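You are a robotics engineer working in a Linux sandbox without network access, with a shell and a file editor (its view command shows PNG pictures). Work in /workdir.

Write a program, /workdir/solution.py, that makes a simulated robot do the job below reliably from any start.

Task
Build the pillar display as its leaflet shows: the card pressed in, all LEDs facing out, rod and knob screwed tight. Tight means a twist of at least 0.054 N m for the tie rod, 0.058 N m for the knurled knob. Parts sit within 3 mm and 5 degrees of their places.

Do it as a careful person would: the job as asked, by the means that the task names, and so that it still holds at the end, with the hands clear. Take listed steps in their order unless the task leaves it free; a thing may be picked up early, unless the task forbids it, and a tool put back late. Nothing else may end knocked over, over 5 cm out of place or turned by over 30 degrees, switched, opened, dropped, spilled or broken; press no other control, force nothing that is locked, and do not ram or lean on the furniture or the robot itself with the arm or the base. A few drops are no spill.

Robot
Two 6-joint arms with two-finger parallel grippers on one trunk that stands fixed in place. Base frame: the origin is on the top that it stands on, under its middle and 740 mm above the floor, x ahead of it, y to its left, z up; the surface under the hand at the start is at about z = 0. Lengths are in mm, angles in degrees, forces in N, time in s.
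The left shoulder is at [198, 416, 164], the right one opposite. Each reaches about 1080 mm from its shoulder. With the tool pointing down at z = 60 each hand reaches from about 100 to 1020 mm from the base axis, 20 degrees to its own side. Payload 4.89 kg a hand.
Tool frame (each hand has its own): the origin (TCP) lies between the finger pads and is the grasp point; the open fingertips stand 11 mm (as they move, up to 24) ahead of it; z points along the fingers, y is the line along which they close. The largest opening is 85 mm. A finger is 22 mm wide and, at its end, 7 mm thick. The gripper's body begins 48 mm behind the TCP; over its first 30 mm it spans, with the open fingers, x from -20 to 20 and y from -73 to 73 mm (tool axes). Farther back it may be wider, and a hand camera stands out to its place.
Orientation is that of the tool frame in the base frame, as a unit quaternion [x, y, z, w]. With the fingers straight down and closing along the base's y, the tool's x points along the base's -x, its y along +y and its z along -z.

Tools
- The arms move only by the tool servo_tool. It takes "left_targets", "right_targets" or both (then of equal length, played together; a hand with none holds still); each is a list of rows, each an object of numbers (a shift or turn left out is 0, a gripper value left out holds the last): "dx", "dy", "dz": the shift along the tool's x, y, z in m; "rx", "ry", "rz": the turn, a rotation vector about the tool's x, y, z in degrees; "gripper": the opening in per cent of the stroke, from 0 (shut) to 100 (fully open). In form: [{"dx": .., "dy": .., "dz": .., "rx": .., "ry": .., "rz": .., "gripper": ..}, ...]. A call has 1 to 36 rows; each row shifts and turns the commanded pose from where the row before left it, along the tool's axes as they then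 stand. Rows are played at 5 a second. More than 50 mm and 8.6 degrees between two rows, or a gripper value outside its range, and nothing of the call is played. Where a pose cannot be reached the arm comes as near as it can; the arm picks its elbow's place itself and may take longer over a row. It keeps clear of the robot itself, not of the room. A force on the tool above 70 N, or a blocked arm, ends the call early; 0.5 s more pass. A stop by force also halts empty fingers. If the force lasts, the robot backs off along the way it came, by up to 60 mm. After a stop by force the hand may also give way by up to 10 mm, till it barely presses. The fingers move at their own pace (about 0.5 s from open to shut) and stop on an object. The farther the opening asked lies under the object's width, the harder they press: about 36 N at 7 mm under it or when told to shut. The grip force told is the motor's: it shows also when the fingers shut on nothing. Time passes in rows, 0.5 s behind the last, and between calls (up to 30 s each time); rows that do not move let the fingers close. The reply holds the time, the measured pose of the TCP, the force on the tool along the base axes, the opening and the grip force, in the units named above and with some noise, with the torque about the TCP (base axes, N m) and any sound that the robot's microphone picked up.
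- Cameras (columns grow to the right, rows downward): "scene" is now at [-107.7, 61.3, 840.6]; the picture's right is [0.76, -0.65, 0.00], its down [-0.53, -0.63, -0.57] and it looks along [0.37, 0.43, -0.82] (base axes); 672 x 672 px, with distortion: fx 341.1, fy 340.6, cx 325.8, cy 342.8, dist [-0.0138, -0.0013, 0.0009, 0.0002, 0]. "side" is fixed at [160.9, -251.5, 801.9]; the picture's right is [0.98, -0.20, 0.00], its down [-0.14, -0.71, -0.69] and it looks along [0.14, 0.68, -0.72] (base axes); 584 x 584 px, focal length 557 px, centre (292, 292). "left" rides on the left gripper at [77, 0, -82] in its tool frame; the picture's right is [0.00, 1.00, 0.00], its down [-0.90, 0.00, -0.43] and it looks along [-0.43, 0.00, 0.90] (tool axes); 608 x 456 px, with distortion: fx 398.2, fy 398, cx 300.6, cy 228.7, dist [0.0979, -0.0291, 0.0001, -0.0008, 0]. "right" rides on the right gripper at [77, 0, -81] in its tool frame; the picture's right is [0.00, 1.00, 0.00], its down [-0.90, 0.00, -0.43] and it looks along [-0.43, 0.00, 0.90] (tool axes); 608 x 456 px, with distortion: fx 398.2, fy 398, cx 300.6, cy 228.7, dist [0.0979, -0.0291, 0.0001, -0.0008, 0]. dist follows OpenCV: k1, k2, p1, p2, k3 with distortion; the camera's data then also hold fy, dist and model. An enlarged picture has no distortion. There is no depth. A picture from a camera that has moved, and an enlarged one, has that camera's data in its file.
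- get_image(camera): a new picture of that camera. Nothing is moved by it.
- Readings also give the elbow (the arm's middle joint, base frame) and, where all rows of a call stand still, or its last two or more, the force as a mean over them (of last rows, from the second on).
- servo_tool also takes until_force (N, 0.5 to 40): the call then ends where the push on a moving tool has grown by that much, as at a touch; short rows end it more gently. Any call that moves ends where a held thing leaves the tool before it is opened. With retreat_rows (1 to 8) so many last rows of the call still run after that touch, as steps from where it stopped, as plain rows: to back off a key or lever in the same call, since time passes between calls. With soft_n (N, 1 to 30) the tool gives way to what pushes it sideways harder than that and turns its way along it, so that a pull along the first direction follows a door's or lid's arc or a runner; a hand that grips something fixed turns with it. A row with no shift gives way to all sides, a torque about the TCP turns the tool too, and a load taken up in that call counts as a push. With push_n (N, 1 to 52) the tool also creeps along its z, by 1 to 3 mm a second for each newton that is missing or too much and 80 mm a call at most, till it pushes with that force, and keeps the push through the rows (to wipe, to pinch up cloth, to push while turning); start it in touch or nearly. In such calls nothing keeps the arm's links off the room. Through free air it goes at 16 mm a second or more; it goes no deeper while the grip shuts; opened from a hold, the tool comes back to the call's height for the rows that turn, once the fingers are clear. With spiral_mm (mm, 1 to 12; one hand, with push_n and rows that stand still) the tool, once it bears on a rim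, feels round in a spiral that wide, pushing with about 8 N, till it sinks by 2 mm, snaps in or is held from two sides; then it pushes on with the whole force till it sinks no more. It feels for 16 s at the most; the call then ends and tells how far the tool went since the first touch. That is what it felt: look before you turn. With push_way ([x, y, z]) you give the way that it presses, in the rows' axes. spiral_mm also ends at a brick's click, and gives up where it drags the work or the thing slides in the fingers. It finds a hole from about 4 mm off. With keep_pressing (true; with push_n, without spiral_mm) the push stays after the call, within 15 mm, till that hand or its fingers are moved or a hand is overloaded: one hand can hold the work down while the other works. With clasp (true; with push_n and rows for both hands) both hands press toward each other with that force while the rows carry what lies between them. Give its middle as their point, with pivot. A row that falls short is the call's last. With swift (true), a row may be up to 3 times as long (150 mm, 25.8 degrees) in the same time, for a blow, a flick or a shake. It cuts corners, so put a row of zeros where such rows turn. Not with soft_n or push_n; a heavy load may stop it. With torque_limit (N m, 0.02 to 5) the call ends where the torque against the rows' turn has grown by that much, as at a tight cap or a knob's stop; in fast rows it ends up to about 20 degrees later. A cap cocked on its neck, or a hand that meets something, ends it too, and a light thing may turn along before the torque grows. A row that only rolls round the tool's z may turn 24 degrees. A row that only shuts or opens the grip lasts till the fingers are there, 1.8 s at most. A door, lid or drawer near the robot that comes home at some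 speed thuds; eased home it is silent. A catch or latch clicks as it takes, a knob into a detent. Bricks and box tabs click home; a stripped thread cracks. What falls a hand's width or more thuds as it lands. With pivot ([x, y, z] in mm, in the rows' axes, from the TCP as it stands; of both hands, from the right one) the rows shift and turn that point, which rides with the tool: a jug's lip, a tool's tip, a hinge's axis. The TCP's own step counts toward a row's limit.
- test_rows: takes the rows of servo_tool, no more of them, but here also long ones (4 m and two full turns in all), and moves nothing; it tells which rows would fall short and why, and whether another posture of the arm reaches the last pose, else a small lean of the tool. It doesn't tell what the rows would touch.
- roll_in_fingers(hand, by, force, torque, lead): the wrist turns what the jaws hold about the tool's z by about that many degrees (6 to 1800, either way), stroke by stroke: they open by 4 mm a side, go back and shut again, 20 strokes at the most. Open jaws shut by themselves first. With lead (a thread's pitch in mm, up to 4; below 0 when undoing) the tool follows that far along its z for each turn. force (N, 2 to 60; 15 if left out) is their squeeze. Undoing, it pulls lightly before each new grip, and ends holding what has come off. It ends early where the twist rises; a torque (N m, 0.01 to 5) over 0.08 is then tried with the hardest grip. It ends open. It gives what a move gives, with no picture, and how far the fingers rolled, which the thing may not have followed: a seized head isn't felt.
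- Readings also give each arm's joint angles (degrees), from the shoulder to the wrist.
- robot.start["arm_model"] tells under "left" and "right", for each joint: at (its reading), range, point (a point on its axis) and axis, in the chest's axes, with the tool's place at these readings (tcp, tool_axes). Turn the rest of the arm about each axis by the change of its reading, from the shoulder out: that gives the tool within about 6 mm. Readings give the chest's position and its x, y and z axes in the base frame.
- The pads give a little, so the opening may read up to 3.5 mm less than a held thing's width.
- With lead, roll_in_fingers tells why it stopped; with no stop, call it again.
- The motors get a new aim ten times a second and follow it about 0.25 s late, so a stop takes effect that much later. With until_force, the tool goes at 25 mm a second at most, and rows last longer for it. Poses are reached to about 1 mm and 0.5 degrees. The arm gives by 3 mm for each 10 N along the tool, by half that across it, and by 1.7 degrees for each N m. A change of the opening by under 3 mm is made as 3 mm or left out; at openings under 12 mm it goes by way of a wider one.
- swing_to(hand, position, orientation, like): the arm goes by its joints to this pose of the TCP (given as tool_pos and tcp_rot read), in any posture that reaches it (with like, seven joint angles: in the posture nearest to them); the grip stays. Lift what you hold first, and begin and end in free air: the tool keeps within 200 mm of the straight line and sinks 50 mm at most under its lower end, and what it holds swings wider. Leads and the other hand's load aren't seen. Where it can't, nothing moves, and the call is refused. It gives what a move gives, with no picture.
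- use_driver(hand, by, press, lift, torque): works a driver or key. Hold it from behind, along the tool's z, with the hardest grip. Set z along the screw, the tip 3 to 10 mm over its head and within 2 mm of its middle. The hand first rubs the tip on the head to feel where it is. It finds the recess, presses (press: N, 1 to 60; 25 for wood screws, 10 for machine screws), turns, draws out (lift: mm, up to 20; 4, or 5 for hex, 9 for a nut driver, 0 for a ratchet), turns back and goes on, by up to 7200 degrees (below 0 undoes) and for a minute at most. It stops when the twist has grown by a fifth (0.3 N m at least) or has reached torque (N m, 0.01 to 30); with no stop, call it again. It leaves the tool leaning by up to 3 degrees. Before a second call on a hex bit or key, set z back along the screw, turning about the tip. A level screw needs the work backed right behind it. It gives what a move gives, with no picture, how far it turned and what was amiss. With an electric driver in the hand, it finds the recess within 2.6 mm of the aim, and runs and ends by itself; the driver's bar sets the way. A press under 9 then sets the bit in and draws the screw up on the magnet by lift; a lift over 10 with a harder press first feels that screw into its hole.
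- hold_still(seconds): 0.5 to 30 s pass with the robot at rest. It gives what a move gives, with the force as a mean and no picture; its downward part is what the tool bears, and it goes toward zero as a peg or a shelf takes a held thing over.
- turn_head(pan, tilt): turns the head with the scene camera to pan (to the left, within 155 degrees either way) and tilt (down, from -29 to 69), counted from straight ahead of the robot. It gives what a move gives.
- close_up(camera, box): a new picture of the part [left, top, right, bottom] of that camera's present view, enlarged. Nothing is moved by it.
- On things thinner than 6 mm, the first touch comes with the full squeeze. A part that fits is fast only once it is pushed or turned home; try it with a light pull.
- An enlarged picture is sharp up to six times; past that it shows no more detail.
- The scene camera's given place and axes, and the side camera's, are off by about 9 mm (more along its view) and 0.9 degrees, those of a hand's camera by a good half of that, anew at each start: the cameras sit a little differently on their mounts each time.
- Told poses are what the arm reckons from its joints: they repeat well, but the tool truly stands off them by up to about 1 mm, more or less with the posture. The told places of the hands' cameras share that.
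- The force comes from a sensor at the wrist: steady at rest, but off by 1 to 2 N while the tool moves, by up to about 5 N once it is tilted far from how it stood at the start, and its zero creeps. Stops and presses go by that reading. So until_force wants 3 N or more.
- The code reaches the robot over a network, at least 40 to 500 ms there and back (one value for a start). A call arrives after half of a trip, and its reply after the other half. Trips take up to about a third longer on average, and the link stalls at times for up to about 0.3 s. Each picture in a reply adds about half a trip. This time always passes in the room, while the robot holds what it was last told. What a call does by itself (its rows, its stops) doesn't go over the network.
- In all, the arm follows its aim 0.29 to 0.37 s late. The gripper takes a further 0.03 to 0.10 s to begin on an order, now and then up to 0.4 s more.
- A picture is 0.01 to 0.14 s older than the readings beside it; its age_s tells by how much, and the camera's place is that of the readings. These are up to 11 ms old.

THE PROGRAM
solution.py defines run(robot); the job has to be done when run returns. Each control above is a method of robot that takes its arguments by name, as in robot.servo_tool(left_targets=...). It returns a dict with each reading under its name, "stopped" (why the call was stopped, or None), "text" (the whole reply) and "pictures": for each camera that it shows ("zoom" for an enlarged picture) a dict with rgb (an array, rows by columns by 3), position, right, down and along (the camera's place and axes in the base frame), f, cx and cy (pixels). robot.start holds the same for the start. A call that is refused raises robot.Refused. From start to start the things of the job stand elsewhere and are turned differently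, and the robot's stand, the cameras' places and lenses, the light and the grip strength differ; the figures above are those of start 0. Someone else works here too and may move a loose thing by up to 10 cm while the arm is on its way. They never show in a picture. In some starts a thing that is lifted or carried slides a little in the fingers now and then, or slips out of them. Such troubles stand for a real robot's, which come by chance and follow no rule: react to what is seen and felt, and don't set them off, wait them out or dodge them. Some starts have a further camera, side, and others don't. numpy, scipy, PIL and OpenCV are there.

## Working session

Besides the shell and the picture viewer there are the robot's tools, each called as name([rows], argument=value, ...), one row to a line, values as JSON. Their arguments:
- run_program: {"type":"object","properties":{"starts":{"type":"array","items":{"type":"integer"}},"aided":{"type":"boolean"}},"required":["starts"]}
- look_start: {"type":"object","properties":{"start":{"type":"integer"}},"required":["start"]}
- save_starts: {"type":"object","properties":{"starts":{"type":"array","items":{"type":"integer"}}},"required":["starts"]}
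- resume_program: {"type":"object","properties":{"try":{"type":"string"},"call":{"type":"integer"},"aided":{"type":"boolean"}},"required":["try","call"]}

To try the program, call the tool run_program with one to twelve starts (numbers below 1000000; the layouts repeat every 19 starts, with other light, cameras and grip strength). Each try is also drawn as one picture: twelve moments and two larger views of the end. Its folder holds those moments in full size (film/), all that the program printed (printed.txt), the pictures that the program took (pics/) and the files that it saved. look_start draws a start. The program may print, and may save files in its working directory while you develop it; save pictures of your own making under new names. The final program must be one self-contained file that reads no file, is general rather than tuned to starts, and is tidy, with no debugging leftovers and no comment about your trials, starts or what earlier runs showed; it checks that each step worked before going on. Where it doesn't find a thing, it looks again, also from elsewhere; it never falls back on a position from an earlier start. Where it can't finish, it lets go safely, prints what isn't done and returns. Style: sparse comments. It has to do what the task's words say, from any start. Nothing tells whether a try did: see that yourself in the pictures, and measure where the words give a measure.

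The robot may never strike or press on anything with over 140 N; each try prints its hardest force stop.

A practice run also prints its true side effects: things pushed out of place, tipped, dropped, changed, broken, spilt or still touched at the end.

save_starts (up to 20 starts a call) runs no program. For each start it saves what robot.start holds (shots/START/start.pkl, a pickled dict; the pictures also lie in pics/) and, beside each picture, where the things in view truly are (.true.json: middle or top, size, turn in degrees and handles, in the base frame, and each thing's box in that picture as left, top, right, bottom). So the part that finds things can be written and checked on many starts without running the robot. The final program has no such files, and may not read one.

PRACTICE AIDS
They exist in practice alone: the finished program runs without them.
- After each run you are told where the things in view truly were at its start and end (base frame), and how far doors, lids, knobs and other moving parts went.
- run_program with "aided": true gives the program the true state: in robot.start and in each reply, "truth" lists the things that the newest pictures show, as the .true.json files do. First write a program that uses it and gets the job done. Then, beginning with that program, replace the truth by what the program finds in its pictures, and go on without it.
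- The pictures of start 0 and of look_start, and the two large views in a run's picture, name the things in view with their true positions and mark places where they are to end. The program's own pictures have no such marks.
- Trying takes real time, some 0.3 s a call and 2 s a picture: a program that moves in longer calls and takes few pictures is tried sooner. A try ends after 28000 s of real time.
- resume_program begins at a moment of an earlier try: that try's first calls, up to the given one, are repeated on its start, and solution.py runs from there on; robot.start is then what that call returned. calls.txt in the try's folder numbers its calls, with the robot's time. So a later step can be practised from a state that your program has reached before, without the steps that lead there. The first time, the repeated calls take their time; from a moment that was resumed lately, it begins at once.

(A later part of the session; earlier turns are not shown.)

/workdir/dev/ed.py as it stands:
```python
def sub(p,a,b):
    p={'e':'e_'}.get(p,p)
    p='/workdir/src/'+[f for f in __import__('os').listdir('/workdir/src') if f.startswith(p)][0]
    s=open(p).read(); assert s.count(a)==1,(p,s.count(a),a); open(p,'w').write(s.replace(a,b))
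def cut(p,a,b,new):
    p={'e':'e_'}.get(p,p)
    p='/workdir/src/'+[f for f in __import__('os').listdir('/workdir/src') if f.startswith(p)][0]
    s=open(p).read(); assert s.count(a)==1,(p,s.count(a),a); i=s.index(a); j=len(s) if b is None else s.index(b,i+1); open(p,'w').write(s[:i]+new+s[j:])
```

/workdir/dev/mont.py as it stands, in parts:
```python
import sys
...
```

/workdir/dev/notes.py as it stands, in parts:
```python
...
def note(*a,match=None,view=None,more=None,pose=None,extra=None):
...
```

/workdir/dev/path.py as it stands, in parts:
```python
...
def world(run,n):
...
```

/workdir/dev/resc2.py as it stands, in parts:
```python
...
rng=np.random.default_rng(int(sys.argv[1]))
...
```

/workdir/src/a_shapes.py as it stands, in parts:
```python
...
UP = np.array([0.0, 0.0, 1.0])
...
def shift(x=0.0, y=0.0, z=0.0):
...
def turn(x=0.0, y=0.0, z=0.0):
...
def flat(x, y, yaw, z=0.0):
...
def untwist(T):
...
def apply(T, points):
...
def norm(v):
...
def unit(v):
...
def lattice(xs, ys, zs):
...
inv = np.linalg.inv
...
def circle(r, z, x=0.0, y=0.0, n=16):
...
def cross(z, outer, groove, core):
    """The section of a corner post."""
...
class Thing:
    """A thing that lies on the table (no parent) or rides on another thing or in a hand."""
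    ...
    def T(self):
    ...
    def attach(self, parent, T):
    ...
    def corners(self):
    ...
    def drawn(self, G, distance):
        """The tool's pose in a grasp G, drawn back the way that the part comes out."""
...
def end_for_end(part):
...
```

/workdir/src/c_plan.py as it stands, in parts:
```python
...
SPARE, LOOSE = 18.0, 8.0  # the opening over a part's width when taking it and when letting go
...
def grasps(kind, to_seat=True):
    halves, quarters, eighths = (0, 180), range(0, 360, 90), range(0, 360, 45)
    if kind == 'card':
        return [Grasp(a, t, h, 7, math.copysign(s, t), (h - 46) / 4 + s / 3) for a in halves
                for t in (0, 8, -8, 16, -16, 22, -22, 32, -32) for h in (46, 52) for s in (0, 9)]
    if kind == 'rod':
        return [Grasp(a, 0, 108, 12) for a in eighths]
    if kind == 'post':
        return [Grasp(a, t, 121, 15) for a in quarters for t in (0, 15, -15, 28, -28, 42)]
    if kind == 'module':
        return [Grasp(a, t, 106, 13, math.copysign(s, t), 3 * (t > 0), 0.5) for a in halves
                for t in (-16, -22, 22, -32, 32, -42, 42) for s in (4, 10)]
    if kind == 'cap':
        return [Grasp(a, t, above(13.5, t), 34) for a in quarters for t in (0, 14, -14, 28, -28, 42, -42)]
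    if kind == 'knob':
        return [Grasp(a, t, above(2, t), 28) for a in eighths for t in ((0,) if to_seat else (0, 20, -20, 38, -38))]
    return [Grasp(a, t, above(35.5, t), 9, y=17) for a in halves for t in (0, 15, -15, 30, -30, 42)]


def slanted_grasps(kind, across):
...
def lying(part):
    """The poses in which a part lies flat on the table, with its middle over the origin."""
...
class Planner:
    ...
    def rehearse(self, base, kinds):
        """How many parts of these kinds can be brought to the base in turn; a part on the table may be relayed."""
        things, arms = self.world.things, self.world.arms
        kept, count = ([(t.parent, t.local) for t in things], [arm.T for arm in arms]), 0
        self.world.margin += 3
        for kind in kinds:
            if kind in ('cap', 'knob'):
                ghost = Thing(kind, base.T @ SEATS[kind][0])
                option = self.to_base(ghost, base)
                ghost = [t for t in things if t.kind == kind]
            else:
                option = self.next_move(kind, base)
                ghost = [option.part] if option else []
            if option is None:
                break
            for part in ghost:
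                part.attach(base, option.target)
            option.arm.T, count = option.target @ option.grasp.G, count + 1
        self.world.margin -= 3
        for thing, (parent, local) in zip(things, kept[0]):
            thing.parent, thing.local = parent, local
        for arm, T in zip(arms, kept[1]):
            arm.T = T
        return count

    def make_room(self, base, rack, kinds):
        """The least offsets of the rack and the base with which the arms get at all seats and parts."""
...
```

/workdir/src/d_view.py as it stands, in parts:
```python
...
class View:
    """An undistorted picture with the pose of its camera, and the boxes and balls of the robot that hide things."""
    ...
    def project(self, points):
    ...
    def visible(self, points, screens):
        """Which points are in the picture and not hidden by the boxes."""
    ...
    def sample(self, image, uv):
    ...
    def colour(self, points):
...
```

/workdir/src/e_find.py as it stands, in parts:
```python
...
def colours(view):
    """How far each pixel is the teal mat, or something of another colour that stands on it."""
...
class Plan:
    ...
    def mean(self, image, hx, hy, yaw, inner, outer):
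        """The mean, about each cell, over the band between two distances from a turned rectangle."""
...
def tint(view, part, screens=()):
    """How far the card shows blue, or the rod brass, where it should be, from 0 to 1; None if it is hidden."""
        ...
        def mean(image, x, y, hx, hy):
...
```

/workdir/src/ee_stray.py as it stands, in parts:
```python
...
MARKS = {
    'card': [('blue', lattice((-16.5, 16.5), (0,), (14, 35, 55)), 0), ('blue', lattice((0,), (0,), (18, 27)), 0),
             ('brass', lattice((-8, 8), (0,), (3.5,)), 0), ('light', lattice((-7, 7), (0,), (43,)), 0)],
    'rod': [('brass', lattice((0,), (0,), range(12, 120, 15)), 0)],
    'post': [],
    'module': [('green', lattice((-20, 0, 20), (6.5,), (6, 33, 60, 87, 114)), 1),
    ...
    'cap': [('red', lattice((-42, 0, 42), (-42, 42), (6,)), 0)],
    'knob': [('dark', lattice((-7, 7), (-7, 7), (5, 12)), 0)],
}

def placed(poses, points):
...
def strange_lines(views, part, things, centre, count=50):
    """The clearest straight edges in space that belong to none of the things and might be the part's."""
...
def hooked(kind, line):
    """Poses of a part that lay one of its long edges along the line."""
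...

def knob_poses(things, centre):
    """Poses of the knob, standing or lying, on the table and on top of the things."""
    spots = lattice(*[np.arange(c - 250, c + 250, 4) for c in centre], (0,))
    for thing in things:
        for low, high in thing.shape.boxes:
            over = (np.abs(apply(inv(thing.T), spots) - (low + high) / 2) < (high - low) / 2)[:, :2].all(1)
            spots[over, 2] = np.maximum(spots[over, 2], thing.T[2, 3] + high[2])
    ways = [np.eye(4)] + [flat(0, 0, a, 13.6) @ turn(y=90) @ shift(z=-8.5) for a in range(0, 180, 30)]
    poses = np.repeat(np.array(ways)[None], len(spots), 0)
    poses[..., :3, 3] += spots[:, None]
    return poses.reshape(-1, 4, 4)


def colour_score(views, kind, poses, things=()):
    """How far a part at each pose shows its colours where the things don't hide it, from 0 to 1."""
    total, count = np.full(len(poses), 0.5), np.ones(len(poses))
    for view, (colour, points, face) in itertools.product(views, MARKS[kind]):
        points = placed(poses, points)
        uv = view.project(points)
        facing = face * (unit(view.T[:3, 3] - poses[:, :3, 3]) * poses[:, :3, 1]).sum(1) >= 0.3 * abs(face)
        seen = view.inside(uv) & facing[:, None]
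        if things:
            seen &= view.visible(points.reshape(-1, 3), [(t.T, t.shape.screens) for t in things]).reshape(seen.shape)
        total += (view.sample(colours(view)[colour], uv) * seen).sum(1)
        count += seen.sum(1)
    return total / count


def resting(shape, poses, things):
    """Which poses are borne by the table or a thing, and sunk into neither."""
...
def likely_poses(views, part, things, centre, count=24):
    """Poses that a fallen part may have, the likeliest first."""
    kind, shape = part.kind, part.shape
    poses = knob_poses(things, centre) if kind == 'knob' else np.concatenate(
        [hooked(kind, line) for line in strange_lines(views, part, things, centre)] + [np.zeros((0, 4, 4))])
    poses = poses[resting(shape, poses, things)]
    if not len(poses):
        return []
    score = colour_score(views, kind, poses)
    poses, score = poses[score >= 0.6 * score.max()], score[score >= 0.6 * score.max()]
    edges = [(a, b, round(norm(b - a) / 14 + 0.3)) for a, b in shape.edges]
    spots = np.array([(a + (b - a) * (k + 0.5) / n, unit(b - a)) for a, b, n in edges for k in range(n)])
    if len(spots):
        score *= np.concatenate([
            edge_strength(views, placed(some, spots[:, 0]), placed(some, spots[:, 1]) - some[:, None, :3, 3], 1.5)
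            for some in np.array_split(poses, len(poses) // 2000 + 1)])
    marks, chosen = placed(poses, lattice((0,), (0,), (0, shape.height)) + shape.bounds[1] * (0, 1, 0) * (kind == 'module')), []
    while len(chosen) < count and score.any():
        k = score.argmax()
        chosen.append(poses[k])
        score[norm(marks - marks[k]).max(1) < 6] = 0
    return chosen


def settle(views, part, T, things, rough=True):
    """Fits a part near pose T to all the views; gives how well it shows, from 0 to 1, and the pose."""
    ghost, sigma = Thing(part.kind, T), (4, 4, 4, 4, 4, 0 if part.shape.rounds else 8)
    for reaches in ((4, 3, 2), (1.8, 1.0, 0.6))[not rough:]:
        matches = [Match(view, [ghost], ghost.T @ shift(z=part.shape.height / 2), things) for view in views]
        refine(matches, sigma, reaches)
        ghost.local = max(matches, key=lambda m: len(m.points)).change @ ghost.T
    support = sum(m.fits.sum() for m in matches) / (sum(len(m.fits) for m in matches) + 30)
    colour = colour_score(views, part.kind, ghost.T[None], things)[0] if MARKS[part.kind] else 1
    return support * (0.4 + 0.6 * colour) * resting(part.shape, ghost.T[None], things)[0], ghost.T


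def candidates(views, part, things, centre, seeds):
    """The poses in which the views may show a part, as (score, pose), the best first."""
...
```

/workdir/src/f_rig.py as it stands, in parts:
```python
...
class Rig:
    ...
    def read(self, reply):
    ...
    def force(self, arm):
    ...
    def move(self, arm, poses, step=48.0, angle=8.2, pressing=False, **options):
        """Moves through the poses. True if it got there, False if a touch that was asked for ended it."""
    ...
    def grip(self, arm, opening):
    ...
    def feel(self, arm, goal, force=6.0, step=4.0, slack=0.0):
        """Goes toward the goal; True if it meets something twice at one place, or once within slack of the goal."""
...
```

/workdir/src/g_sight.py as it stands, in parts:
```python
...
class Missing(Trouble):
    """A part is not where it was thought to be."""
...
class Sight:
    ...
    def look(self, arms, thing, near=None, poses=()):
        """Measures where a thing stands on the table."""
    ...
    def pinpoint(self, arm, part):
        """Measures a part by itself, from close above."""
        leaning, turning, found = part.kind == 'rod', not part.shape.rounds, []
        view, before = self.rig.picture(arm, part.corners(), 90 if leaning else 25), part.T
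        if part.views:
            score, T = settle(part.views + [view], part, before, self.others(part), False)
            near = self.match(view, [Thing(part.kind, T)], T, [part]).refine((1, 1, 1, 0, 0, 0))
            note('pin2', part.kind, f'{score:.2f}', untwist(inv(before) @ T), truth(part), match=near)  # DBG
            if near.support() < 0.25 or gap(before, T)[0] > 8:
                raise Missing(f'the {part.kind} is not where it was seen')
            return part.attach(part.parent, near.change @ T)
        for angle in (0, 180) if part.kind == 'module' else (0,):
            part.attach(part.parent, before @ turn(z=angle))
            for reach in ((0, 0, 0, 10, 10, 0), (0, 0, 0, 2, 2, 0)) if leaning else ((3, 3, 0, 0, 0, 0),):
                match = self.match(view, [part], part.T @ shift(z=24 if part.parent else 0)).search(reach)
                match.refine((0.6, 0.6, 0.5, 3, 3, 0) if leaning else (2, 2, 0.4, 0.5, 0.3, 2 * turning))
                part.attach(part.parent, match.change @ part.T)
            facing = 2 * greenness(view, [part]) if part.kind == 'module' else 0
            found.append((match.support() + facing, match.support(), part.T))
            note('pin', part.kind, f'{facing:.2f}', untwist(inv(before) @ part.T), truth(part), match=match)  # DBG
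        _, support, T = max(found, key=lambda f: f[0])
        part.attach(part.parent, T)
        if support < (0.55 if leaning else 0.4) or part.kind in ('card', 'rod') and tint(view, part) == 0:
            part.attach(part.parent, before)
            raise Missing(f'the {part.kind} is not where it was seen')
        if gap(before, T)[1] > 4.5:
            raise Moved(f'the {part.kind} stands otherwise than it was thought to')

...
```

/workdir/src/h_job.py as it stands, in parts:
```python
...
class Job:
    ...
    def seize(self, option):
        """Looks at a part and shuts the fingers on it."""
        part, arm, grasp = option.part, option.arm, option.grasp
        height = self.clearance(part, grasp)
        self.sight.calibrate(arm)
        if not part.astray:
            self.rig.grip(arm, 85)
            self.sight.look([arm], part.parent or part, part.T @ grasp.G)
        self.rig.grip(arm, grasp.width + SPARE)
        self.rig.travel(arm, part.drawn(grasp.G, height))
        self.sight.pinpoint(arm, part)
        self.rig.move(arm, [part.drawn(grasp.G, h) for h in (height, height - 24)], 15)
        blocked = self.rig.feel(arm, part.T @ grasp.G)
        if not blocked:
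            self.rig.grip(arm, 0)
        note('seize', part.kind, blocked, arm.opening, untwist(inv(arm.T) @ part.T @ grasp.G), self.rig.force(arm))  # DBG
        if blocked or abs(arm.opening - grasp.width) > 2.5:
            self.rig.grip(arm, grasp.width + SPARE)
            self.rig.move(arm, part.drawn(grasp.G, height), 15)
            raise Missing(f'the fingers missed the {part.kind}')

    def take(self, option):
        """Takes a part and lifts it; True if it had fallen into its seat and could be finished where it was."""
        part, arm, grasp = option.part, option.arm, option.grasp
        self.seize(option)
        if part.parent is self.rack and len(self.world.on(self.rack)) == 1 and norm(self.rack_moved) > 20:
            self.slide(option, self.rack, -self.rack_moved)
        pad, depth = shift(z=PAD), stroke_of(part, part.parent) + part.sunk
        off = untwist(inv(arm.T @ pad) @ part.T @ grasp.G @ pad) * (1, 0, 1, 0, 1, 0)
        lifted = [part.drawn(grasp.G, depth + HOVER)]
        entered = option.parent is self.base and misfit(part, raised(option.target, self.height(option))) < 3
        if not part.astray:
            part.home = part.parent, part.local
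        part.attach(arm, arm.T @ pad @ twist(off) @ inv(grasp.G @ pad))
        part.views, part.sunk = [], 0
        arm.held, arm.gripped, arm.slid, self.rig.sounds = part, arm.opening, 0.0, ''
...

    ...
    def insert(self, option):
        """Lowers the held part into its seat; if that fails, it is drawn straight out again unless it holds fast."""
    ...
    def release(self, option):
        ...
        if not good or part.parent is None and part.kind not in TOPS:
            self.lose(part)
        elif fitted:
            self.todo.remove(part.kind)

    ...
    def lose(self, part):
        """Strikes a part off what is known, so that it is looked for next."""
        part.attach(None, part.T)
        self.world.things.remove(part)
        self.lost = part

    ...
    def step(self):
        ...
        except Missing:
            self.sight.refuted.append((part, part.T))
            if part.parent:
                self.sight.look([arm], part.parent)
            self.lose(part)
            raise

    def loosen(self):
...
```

View /tmp/a.png

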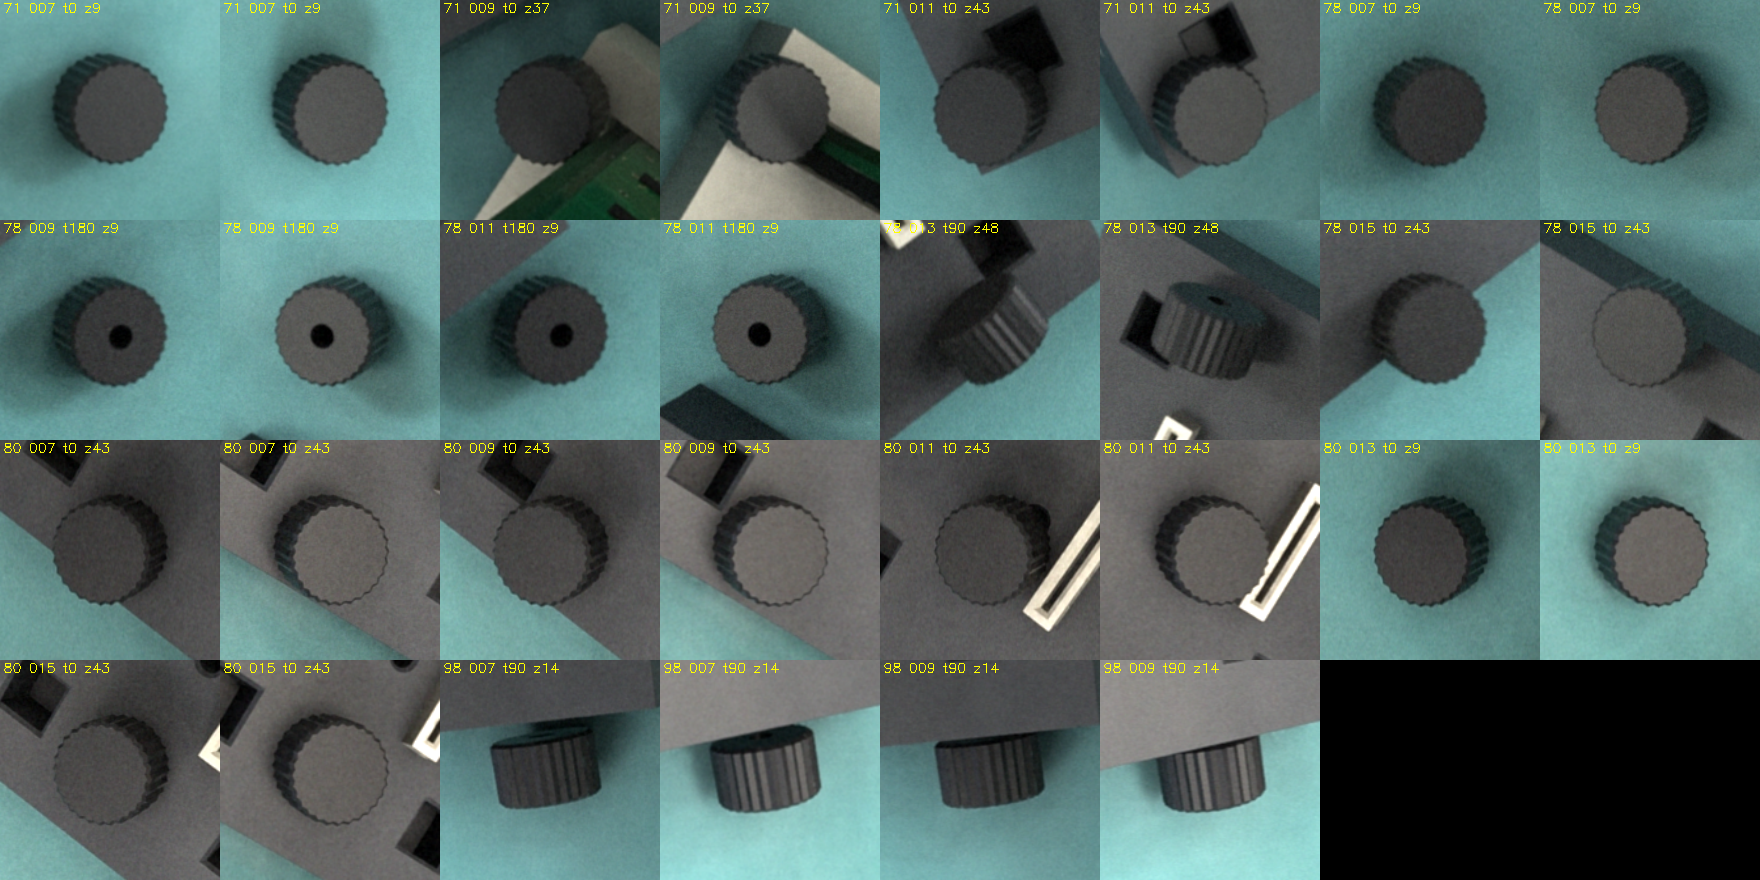

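```bash
cd /workdir && python3 - <<'EOF'
import sys; sys.path.insert(0,'dev')
from ed import *
cut('ee','def knob_poses(','def colour_score(','''def knob_outline(views, poses, margin):
    """For each pose, how well the knob's outline parts dark from what is not, from 0 to 1."""
    radius, half = 13.6, 8.5
    axis, middle = poses[:, None, :3, 2], placed(poses, [(0, 0, half)])
    angles, total, count = np.radians(np.arange(0, 360, 20)), 0, 0
    for view in views:
        ray = unit(middle - view.T[:3, 3])
        out = unit(np.cross(ray, np.c_[np.cos(angles), np.sin(angles)] @ view.T[:3, :2].T))
        along = (out * axis).sum(-1, keepdims=True)
        rim = middle + half * np.tanh(4 * along) * axis + radius * unit(out - along * axis)
        inner, outer, core = (view.sample(colours(view)['dark'], view.project(points))
                              for points in (rim - margin * out, rim + margin * out, (rim + middle) / 2))
        seen = view.visible(middle[:, 0], [])
        total, count = total + seen * np.maximum(inner - outer, 0).mean(1) * core.mean(1), count + seen
    return total / (count + 0.3)


def knob_poses(views, things, centre, count=5):
    """Likely poses of the knob, standing or lying, on the table and on top of the things."""
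    def poses_at(spots, yaws):
        ways = [np.eye(4)] + [flat(0, 0, a, 13.6) @ turn(y=90) @ shift(z=-8.5) for a in yaws]
        poses = np.repeat(np.array(ways)[None], len(spots), 0)
        poses[..., :3, 3] += spots[:, None]
        return poses
    spots = lattice(*[np.arange(c - 300, c + 300, 4) for c in centre], (0,))
    for thing in things:
        for low, high in thing.shape.boxes:
            over = (np.abs(apply(inv(thing.T), spots) - (low + high) / 2) < (high - low) / 2)[:, :2].all(1)
            spots = np.r_[spots, spots[over] * (1, 1, 0) * (spots[over, 2:] == 0) + (thing.T[2, 3] + high[2]) * UP]
    seen = [(v.sample(colours(v)['dark'], v.project(spots + 10 * UP)), v.visible(spots + 10 * UP, [])) for v in views]
    dark, counts = np.sum([(d * s, s) for d, s in seen], 0)
    spots, found = spots[(dark > 0.6 * counts) & (counts > 1)], []
    if len(spots):
        score = knob_outline(views, poses_at(spots, (0, 60, 120)).reshape(-1, 4, 4), 3.5).reshape(len(spots), -1).max(1)
        while len(found) < count and score.any():
            spot = spots[score.argmax()]
            poses = poses_at(spot + lattice(range(-5, 6), range(-5, 6), (0,)), range(0, 180, 15)).reshape(-1, 4, 4)
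            found.append(poses[knob_outline(views, poses, 1.5).argmax()])
            score[norm(spots - spot) < 12] = 0
    return found


def hole_shows(views, T):
    """Above 0 if the knob's end at the origin of T shows the black of its thread, below 0 if it is seen to be plain."""
    points, total = apply(T, [(0, 0, 0)] + [a for a, _ in circle(7.5, 0, n=8)]), 0.0
    for view in views:
        facing = unit(view.T[:3, 3] - T[:3, 3]) @ -T[:3, 2]
        if facing > 0.1 and view.visible(points, []).all():
            middle, *ring = np.log(view.colour(points).mean(1))
            total += facing * np.clip(np.median(ring) - middle - 0.25, -0.25, 0.25)
    return total


''')
sub('ee','''    poses = knob_poses(things, centre) if kind == 'knob' else np.concatenate(
        [hooked(kind, line) for line in strange_lines(views, part, things, centre)] + [np.zeros((0, 4, 4))])
''','''    if kind == 'knob':
        return knob_poses(views, things, centre)
    lines = strange_lines(views, part, things, centre)
    poses = np.concatenate([hooked(kind, line) for line in lines] + [np.zeros((0, 4, 4))])
''')
sub('ee',"""    'knob': [('dark', lattice((-7, 7), (-7, 7), (5, 12)), 0)],
""","")
sub('ee','''    ghost, sigma = Thing(part.kind, T), (4, 4, 4, 4, 4, 0 if part.shape.rounds else 8)
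    for reaches in ((4, 3, 2), (1.8, 1.0, 0.6))[not rough:]:
''','''    ghost, sigma = Thing(part.kind, T), (4, 4, 4, 4, 4, 0 if part.shape.rounds else 8)
    if part.kind == 'knob':
        rough, sigma = False, (1, 1, 1, 1, 1, 0)
    for reaches in ((4, 3, 2), (1.8, 1.0, 0.6))[not rough:]:
''')
sub('ee','''    colour = colour_score(views, part.kind, ghost.T[None], things)[0] if MARKS[part.kind] else 1
    return support * (0.4 + 0.6 * colour) * resting(part.shape, ghost.T[None], things)[0], ghost.T
''','''    if part.kind == 'knob':
        other = ghost.T @ end_for_end(part)
        score = 0.7 * knob_outline(views, ghost.T[None], 1.5)[0] + 0.3 * support
        ghost.local = other if hole_shows(views, other) > hole_shows(views, ghost.T) else ghost.T
    else:
        score = support * (0.4 + 0.6 * colour_score(views, part.kind, ghost.T[None], things)[0] if MARKS[part.kind] else 1)
    return score * resting(part.shape, ghost.T[None], things)[0], ghost.T
''')
EOF
cat > dev/knob.py <<'EOF'
import sys; sys.path.insert(0,'/workdir/dev')
from lib import *
def load(f):
    d=pickle.load(open(f,'rb')); views=[View(m['rgb'],m['f'],m['centre'],m['T'],None,m['screens'],m['balls']) for m in d['more']]
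    return d,views,[Thing(k,T) for k,T,p in d['things'] if p!='arm']
if __name__=='__main__':
  kind=sys.argv[1]
  for f in sorted(glob.glob(f'/workdir/runs/04[02]*/dbg/*[ra]r_{kind}.pkl')):
    d,views,things=load(f); things=[t for t in things if t.kind!=kind]; t=(d['extra'] or {}).get('t') or next((x for x in d['truth'] if kind in x['name']),None)
    if not t: continue
    part=Thing(kind,np.eye(4)); c=np.array(t['centre']); t0=time.time()
    at=(d['extra'] or {}).get('at',c[:2]); found=candidates(views,part,things,at,[])
    print(f[14:25],f.split('/')[-1][:8],'z',c[2],'t',t['tilt'],f'{time.time()-t0:.1f}s',*[f"| {s:.2f} d{norm(apply(T,part.shape.bounds.mean(0))-c):.0f} t{math.degrees(math.acos(np.clip(T[2,2],-1,1))):.0f}" for s,T in found[:3]],
       *([f'holes {hole_shows(views,found[0][1]):.2f} {hole_shows(views,found[0][1]@end_for_end(part)):.2f}'] if found and kind=='knob' else []),flush=True)
EOF
python3 dev/knob.py knob
```

```text
040_start71 138_far_ z 9.0 t 0 1.2s | 0.62 d1 t0 | 0.19 d227 t90 | 0.16 d246 t90 holes 0.00 -0.90
040_start71 139_near z 9.0 t 0 1.2s | 0.55 d0 t1 | 0.26 d8 t89 | 0.23 d8 t90 holes 0.00 -0.68
040_start71 140_far_ z 9.0 t 0 1.0s | 0.18 d232 t89 | 0.15 d291 t90 | 0.00 d220 t90 holes 0.02 0.00
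040_start71 141_near z 9.0 t 0 0.4s
042_start71 006_far_ z 9.0 t 0 1.4s | 0.58 d1 t1 | 0.27 d173 t90 | 0.24 d182 t90 holes 0.00 -0.92
042_start71 007_near z 9.0 t 0 1.2s | 0.54 d0 t1 | 0.24 d7 t88 | 0.23 d8 t90 holes 0.00 -0.63
042_start71 008_far_ z 37.0 t 0 1.6s | 0.55 d1 t0 | 0.34 d230 t90 | 0.25 d249 t90 holes 0.00 -0.79
042_start71 009_near z 37.0 t 0 1.1s | 0.41 d1 t1 | 0.23 d59 t89 | 0.21 d89 t90 holes 0.00 -0.53
042_start71 010_far_ z 43.0 t 0 1.3s | 0.24 d141 t90 | 0.22 d131 t90 | 0.22 d188 t89 holes 0.00 -0.11
042_start71 011_near z 43.0 t 0 1.1s | 0.29 d87 t90 | 0.27 d4 t90 | 0.25 d88 t91 holes 0.10 0.00
042_start71 012_far_ z -731.0 t 0 1.5s | 0.25 d756 t90 | 0.21 d751 t90 | 0.20 d757 t90 holes 0.00 -0.22
042_start78 006_far_ z 9.0 t 0 1.3s | 0.61 d1 t0 | 0.23 d175 t90 | 0.22 d197 t90 holes 0.00 -0.91
042_start78 007_near z 9.0 t 0 0.9s | 0.54 d1 t2 | 0.17 d105 t91 | 0.00 d79 t89 holes 0.00 -0.66
042_start78 008_far_ z 9.0 t 180 1.4s | 0.55 d1 t179 | 0.23 d179 t90 | 0.19 d153 t90 holes 0.92 0.00
042_start78 009_near z 9.0 t 180 0.9s | 0.55 d1 t179 | 0.27 d75 t90 | 0.00 d82 t90 holes 0.69 0.00
042_start78 010_far_ z 9.0 t 180 1.3s | 0.61 d1 t180 | 0.21 d222 t90 | 0.21 d122 t90 holes 0.93 0.00
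042_start78 011_near z 9.0 t 180 0.9s | 0.48 d1 t178 | 0.18 d59 t90 | 0.00 d79 t90 holes 0.69 0.00
042_start78 012_far_ z 48.0 t 90 1.3s | 0.00 d135 t90 | 0.00 d279 t90 | 0.00 d194 t90 holes 0.00 -0.16
042_start78 013_near z 48.0 t 90 1.1s | 0.24 d82 t90 | 0.23 d26 t89 | 0.20 d33 t89 holes 0.00 0.00
042_start78 014_far_ z 43.0 t 0 1.5s | 0.22 d5 t90 | 0.17 d227 t90 | 0.00 d130 t90 holes -0.08 -0.10
042_start78 015_near z 43.0 t 0 0.9s | 0.25 d6 t91 | 0.21 d50 t90 | 0.18 d73 t91 holes -0.09 -0.09
042_start80 006_far_ z 43.0 t 0 1.4s | 0.21 d272 t90 | 0.19 d168 t90 | 0.00 d129 t90 holes 0.00 -0.12
042_start80 007_near z 43.0 t 0 1.0s | 0.25 d5 t90 | 0.20 d68 t91 | 0.19 d37 t89 holes -0.07 -0.07
042_start80 008_far_ z 43.0 t 0 1.3s | 0.20 d178 t91 | 0.15 d272 t90 | 0.00 d128 t90 holes -0.07 -0.08
042_start80 009_near z 43.0 t 0 1.0s | 0.22 d31 t89 | 0.22 d69 t91 | 0.20 d8 t88 holes -0.07 -0.07
042_start80 010_far_ z 43.0 t 0 1.4s | 0.33 d256 t90 | 0.29 d268 t90 | 0.25 d276 t89 holes 0.00 -0.10
042_start80 011_near z 43.0 t 0 1.1s | 0.23 d52 t90 | 0.22 d47 t89 | 0.21 d63 t90 holes -0.05 -0.08
042_start80 012_far_ z 9.0 t 0 1.3s | 0.52 d1 t1 | 0.31 d351 t90 | 0.26 d364 t1 holes 0.00 -0.42
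042_start80 013_near z 9.0 t 0 0.8s | 0.56 d1 t2 | 0.19 d90 t90 | 0.00 d62 t90 holes 0.00 -0.62
042_start80 014_far_ z 43.0 t 0 1.5s | 0.28 d166 t90 | 0.27 d301 t89 | 0.25 d281 t90 holes -0.06 -0.09
042_start80 015_near z 43.0 t 0 1.1s | 0.20 d71 t90 | 0.20 d43 t91 | 0.17 d20 t92 holes 0.00 0.00
042_start98 006_far_ z 14.0 t 90 1.4s | 0.30 d2 t90 | 0.21 d109 t90 | 0.00 d88 t90 holes -0.07 -0.09
042_start98 007_near z 14.0 t 90 1.1s | 0.48 d2 t90 | 0.31 d98 t90 | 0.25 d77 t92 holes -0.04 -0.08
042_start98 008_far_ z 14.0 t 90 1.3s | 0.27 d270 t90 | 0.27 d5 t90 | 0.00 d85 t90 holes -0.02 -0.06
042_start98 009_near z 14.0 t 90 1.0s | 0.39 d1 t90 | 0.37 d99 t90 | 0.23 d75 t89 holes -0.05 -0.08
```

```bash
cd /workdir && python3 - <<'EOF'
import sys; sys.path.insert(0,'dev')
from ed import *
cut('ee','def knob_outline(','def knob_poses(','''def strange_dark(view, things):
    """How dark each pixel is, leaving out what is known to be dark."""
    keep = np.ones(view.rgb.shape[:2], np.float32)
    for thing in sorted(things, key=lambda t: t.corners()[:, 2].max()):
        hull = cv2.convexHull(np.clip(view.project(thing.corners()), -9000, 9000).astype(np.int32))
        cv2.fillConvexPoly(keep, hull, float(thing.kind not in ('base', 'module', 'post')))
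    return keep * colours(view)['dark']


def knob_outline(views, things, poses, margin):
    """For each pose, how well the knob's outline parts dark from what is not, from 0 to 1."""
    radius, half = 13.6, 8.5
    axis, middle = poses[:, None, :3, 2], placed(poses, [(0, 0, half)])
    angles, total, count = np.radians(np.arange(0, 360, 20)), 0, 0
    for view in views:
        ray, dark = unit(middle - view.T[:3, 3]), strange_dark(view, things)
        out = unit(np.cross(ray, np.c_[np.cos(angles), np.sin(angles)] @ view.T[:3, :2].T))
        along = (out * axis).sum(-1, keepdims=True)
        rim = middle + half * np.tanh(4 * along) * axis + radius * unit(out - along * axis)
        inner, outer, core = (view.sample(dark, view.project(points))
                              for points in (rim - margin * out, rim + margin * out, (rim + middle) / 2))
        seen = view.visible(middle[:, 0], [(t.T, t.shape.screens) for t in things])
        total, count = total + seen * np.maximum(inner - outer, 0).mean(1) * core.mean(1), count + seen
    return total / (count + 0.5)


''')
sub('ee',"""    seen = [(v.sample(colours(v)['dark'], v.project(spots + 10 * UP)), v.visible(spots + 10 * UP, [])) for v in views]
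    dark, counts = np.sum([(d * s, s) for d, s in seen], 0)
    spots, found = spots[(dark > 0.6 * counts) & (counts > 1)], []
    if len(spots):
        score = knob_outline(views, poses_at(spots, (0, 60, 120)).reshape(-1, 4, 4), 3.5).reshape(len(spots), -1).max(1)
""","""    dark = sum(view.sample(strange_dark(view, things), view.project(spots + 10 * UP)) for view in views)
    spots, found = spots[dark > 1.3], []
    if len(spots):
        score = knob_outline(views, things, poses_at(spots, (0, 60, 120)), 3.5).reshape(len(spots), -1).max(1)
""")
sub('ee',"""            poses = poses_at(spot + lattice(range(-5, 6), range(-5, 6), (0,)), range(0, 180, 15)).reshape(-1, 4, 4)
            found.append(poses[knob_outline(views, poses, 1.5).argmax()])
""","""            poses = poses_at(spot + lattice(range(-5, 6), range(-5, 6), (0,)), range(0, 180, 15))
            found.append(poses[knob_outline(views, things, poses, 1.5).argmax()])
""")
sub('ee',"""        poses[..., :3, 3] += spots[:, None]
        return poses
""","""        poses[..., :3, 3] += spots[:, None]
        return poses.reshape(-1, 4, 4)
""")
sub('ee',"knob_outline(views, ghost.T[None], 1.5)","knob_outline(views, things, ghost.T[None], 1.5)")
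EOF
python3 dev/knob.py knob | grep -v "z 4[38]"; python3 dev/knob.py cap
```

```text
040_start71 138_far_ z 9.0 t 0 1.6s | 0.60 d1 t0 | 0.23 d286 t90 | 0.18 d227 t90 holes 0.00 -0.90
040_start71 139_near z 9.0 t 0 1.0s | 0.52 d0 t1 | 0.25 d8 t89 | 0.22 d8 t90 holes 0.00 -0.68
040_start71 140_far_ z 9.0 t 0 1.2s | 0.20 d381 t90 | 0.17 d378 t90 | 0.17 d232 t89 holes 0.00 0.00
040_start71 141_near z 9.0 t 0 0.1s
042_start71 006_far_ z 9.0 t 0 1.4s | 0.56 d1 t1 | 0.24 d8 t90 | 0.21 d177 t90 holes 0.00 -0.92
042_start71 007_near z 9.0 t 0 1.0s | 0.52 d0 t1 | 0.23 d7 t88 | 0.22 d8 t90 holes 0.00 -0.63
042_start71 008_far_ z 37.0 t 0 1.4s | 0.49 d1 t0 | 0.32 d232 t90 | 0.32 d263 t90 holes 0.00 -0.79
042_start71 009_near z 37.0 t 0 0.9s | 0.36 d1 t1 | 0.18 d25 t90 | 0.16 d11 t90 holes 0.00 -0.53
042_start71 012_far_ z -731.0 t 0 1.5s | 0.32 d909 t90 | 0.24 d783 t90 | 0.24 d756 t90 holes 0.00 -0.06
042_start78 006_far_ z 9.0 t 0 1.3s | 0.59 d1 t0 | 0.26 d8 t91 | 0.17 d279 t90 holes 0.00 -0.91
042_start78 007_near z 9.0 t 0 0.9s | 0.52 d1 t2 | 0.26 d8 t90 | 0.24 d8 t90 holes 0.00 -0.66
042_start78 008_far_ z 9.0 t 180 1.4s | 0.53 d1 t179 | 0.27 d6 t90 | 0.14 d205 t90 holes 0.92 0.00
042_start78 009_near z 9.0 t 180 1.0s | 0.53 d1 t179 | 0.24 d8 t91 | 0.23 d8 t90 holes 0.69 0.00
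042_start78 010_far_ z 9.0 t 180 1.3s | 0.59 d1 t180 | 0.23 d217 t90 | 0.21 d225 t90 holes 0.93 0.00
042_start78 011_near z 9.0 t 180 1.0s | 0.46 d1 t178 | 0.24 d8 t91 | 0.21 d8 t89 holes 0.69 0.00
042_start80 012_far_ z 9.0 t 0 1.6s | 0.50 d1 t1 | 0.29 d351 t90 | 0.25 d364 t1 holes 0.00 -0.42
042_start80 013_near z 9.0 t 0 1.0s | 0.53 d1 t2 | 0.24 d8 t90 | 0.24 d8 t89 holes 0.00 -0.62
042_start98 006_far_ z 14.0 t 90 1.6s | 0.25 d2 t90 | 0.23 d278 t90 | 0.18 d289 t90 holes -0.03 -0.06
042_start98 007_near z 14.0 t 90 0.8s | 0.44 d2 t90 | 0.19 d7 t89 | 0.13 d7 t90 holes -0.04 -0.08
042_start98 008_far_ z 14.0 t 90 1.6s | 0.30 d244 t90 | 0.26 d270 t90 | 0.25 d288 t90 holes 0.00 0.00
042_start98 009_near z 14.0 t 90 0.9s | 0.31 d1 t90 | 0.14 d118 t90 | 0.14 d7 t89 holes -0.05 -0.08
042_start78 016_far_ z 13.0 t 0 8.5s | 0.81 d1 t0 | 0.80 d1 t0 | 0.80 d1 t0
042_start78 017_near z 13.0 t 0 8.8s | 0.86 d1 t0 | 0.85 d1 t0 | 0.85 d1 t0
042_start78 018_far_ z 137.0 t 0 9.0s | 0.85 d0 t0 | 0.84 d0 t0 | 0.84 d0 t0
042_start78 019_near z 137.0 t 0 8.1s | 0.84 d1 t0 | 0.83 d1 t0 | 0.83 d1 t0
042_start78 020_far_ z 48.0 t 0 8.8s | 0.81 d1 t0 | 0.81 d1 t0 | 0.81 d1 t0
042_start78 021_near z 48.0 t 0 7.7s | 0.81 d0 t0 | 0.81 d0 t0 | 0.80 d0 t0
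042_start96 006_far_ z 20.0 t 155 7.1s | 0.83 d0 t155 | 0.82 d0 t155 | 0.82 d0 t155
042_start96 007_near z 20.0 t 155 6.6s | 0.79 d0 t154 | 0.79 d0 t154 | 0.57 d14 t26
042_start98 010_far_ z 13.0 t 0 9.3s | 0.69 d2 t0 | 0.69 d2 t0 | 0.68 d2 t0
042_start98 011_near z 13.0 t 0 8.1s | 0.76 d1 t0 | 0.76 d1 t0 | 0.76 d1 t0
042_start98 012_far_ z 50.0 t 6 8.0s | 0.67 d1 t6 | 0.67 d1 t6 | 0.67 d1 t6
042_start98 013_near z 50.0 t 6 7.7s | 0.77 d1 t6 | 0.76 d1 t6 | 0.76 d1 t6
```

```bash
cd /workdir && python3 - <<'EOF'
import sys; sys.path.insert(0,'dev')
from ed import *
sub('ee',"score = 0.7 * knob_outline(","score = 0.85 * knob_outline(")
sub('g',"""        if support < (0.55 if leaning else 0.4) or part.kind in ('card', 'rod') and tint(view, part) == 0:
""","""        if (support < (0.55 if leaning else 0.4) or part.kind in ('card', 'rod') and tint(view, part) == 0
                or part.kind == 'knob' and hole_shows([view], T @ end_for_end(part)) > 0.1):
""")
sub('h',"""        self.sight.pinpoint(arm, part)
""","""        try:
            self.sight.pinpoint(arm, part)
        except Missing:
            if not part.astray:
                self.sight.look([arm], part.parent or part)
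            raise
""")
sub('h',"""            if part.parent:
                self.sight.look([arm], part.parent)
            self.lose(part)
            raise
""","""            self.lose(part)
            raise
""")
cut('h',"        try:\n            self.sight.pinpoint(arm, part)","    def take(self","""        try:
            self.sight.pinpoint(arm, part)
            self.close_on(option, height)
        except Missing:
            if not part.astray:
                self.sight.look([arm], part.parent or part)
            raise

    def close_on(self, option, height):
        part, arm, grasp = option.part, option.arm, option.grasp
        self.rig.move(arm, [part.drawn(grasp.G, h) for h in (height, height - 24)], 15)
        blocked = self.rig.feel(arm, part.T @ grasp.G)
        if not blocked:
            self.rig.grip(arm, 0)
        note('seize', part.kind, blocked, arm.opening, untwist(inv(arm.T) @ part.T @ grasp.G), self.rig.force(arm))  # DBG
        if blocked or abs(arm.opening - grasp.width) > 2.5:
            self.rig.grip(arm, grasp.width + SPARE)
            self.rig.move(arm, part.drawn(grasp.G, height), 15)
            raise Missing(f'the fingers missed the {part.kind}')

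""")
sub('h',"""        if option is None:
            self.make_room()
""","""        if option is None:
            self.make_room()
            if loose:
                self.lose(loose[0])
""")
sub('h',"""            self.sight.refuted.append((part, part.T))
            self.lose(part)
""","""            self.lose(part)
""")
sub('h',"""        part.attach(None, part.T)
        self.world.things.remove(part)
""","""        part.attach(None, part.T)
        self.world.things.remove(part)
""")
EOF
cat dev/resc2.py
```

```text
from resc import *
class S:
    def __init__(s,w,th,p): s.w,s.th,s.p=w,th,p
    def free_spots(s,part,length=0.0):
        middle, radius = s.th['base'].T[:2, 3], max(norm(part.shape.bounds[1, :2]) + 30, length + 15)
        pts=lattice(np.arange(150,600,30),np.arange(middle[1]-400,middle[1]+400,30),(0,))
        ok=np.min([box_distances(pts+(0,0,5),T,b) for T,b in s.w.solids([part])],0)>radius+10
        pts=pts[ok][:,:2]
        return sorted(pts,key=lambda p:norm(p-middle)+2*s.p.inset(shift(*p)))[:40:3]
rng=np.random.default_rng(int(sys.argv[1]))
for kind in sys.argv[2:]:
  out=[]
  for n in range(14):
    s=int(rng.integers(19)); w,th=setup(s); p=Planner(w); base=th['base']
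    for k in ORDER[:ORDER.index(kind)]:
        t=[t for t in w.things if t.kind==k and t.parent is not base][0]; t.attach(base,base.T@p.open_seats(t,base)[1][0])
    part=[t for t in w.things if t.kind==kind][0]; part.home=(part.parent,part.local); src=part.T[:2,3]
    for _ in range(1000):
        f=rng.random(); xy=src*f+(1-f)*base.T[:2,3]+rng.normal(0,60,2); T=flat(*xy,rng.uniform(0,360))@lying(part)[rng.integers(2)*len(lying(part))//2]
        P=apply(T,lattice(*np.linspace(*part.shape.bounds,5).T))
        if min(box_distances(P,A,b).min() for A,b in w.solids([part]))>1 and min(norm(xy-a.foot[:2]) for a in w.arms)>130: break
    part.attach(None,T); part.views=[1]
    job=Job.__new__(Job); job.planner=p; job.sight=S(w,th,p); job.base=base; t0=time.time()
    o=job.detour(part)
    d=min(box_distances(P,A,b).min() for A,b in w.solids([part]))
    if o is None:
        picks=[(p.rate(a,[[part.drawn(g.G,h) for h in (0,25,32)] for g in ch],min(ch[0].width+sp,85),[part])<np.inf).sum() for sp in (18,8) for a in w.arms for ch in [slanted_grasps(kind,1)]]
        print('  ',kind,s,xy.round(),round(yaw_of(T)),picks,len(job.sight.free_spots(part,part.shape.height/2)),flush=True)
    out.append(f"{'NONE' if o is None else o.parent.kind if o.parent else 'stand' if o.seat[2,2]>.5 else 'lay'}({d:.0f},{time.time()-t0:.0f}s)")
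  print(kind,*out,flush=True)
```

```bash
cd /workdir && python3 - <<'EOF'
import sys; sys.path.insert(0,'dev')
from ed import *
sub('h',"""            if loose:
                self.lose(loose[0])
""","""            if loose and loose[0].astray:
                self.lose(loose[0])
""")
sub('h',"""        part.attach(None, part.T)
        self.world.things.remove(part)
""","""        part.attach(None, part.T)
        self.sight.refuted.append((part, part.T))
        self.world.things.remove(part)
""")
s=open('dev/resc2.py').read()
s=s.replace("for kind in sys.argv[2:]:\n","for kind in sys.argv[2:]:\n  kind,_,mode=kind.partition(':')\n")
s=s.replace("part.home=(part.parent,part.local);","part.home=(part.parent,part.local);")
s=s.replace("@lying(part)[rng.integers(2)*len(lying(part))//2]","@(end_for_end(part) if mode=='up' else lying(part)[rng.integers(2)*len(lying(part))//2])")
s=s.replace("    part.attach(None,T); part.views=[1]\n","    part.attach(None,T); part.views=[1]\n    if part.shape.rounds: part.local = part.T @ turn(z=math.degrees(math.atan2(-part.T[2, 0], part.T[2, 1])))\n")
open('dev/resc2.py','w').write(s)
EOF
(timeout 500 python3 dev/resc2.py 1 knob > /tmp/p1.txt 2>&1 & timeout 500 python3 dev/resc2.py 2 knob:up > /tmp/p2.txt 2>&1; wait; cat /tmp/p1.txt /tmp/p2.txt)
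```

```text
   knob 8 [318. 593.] -162 [np.int64(0), np.int64(0), np.int64(0), np.int64(0)] 14
   knob 15 [453. 506.] -24 [np.int64(0), np.int64(0), np.int64(0), np.int64(0)] 14
   knob 4 [262.   9.] 168 [np.int64(0), np.int64(0), np.int64(0), np.int64(0)] 14
   knob 16 [ 383. -133.] 153 [np.int64(0), np.int64(0), np.int64(0), np.int64(0)] 14
   knob 12 [307. 415.] 34 [np.int64(0), np.int64(0), np.int64(0), np.int64(0)] 14
   knob 8 [337. 601.] 8 [np.int64(0), np.int64(0), np.int64(0), np.int64(0)] 14
```

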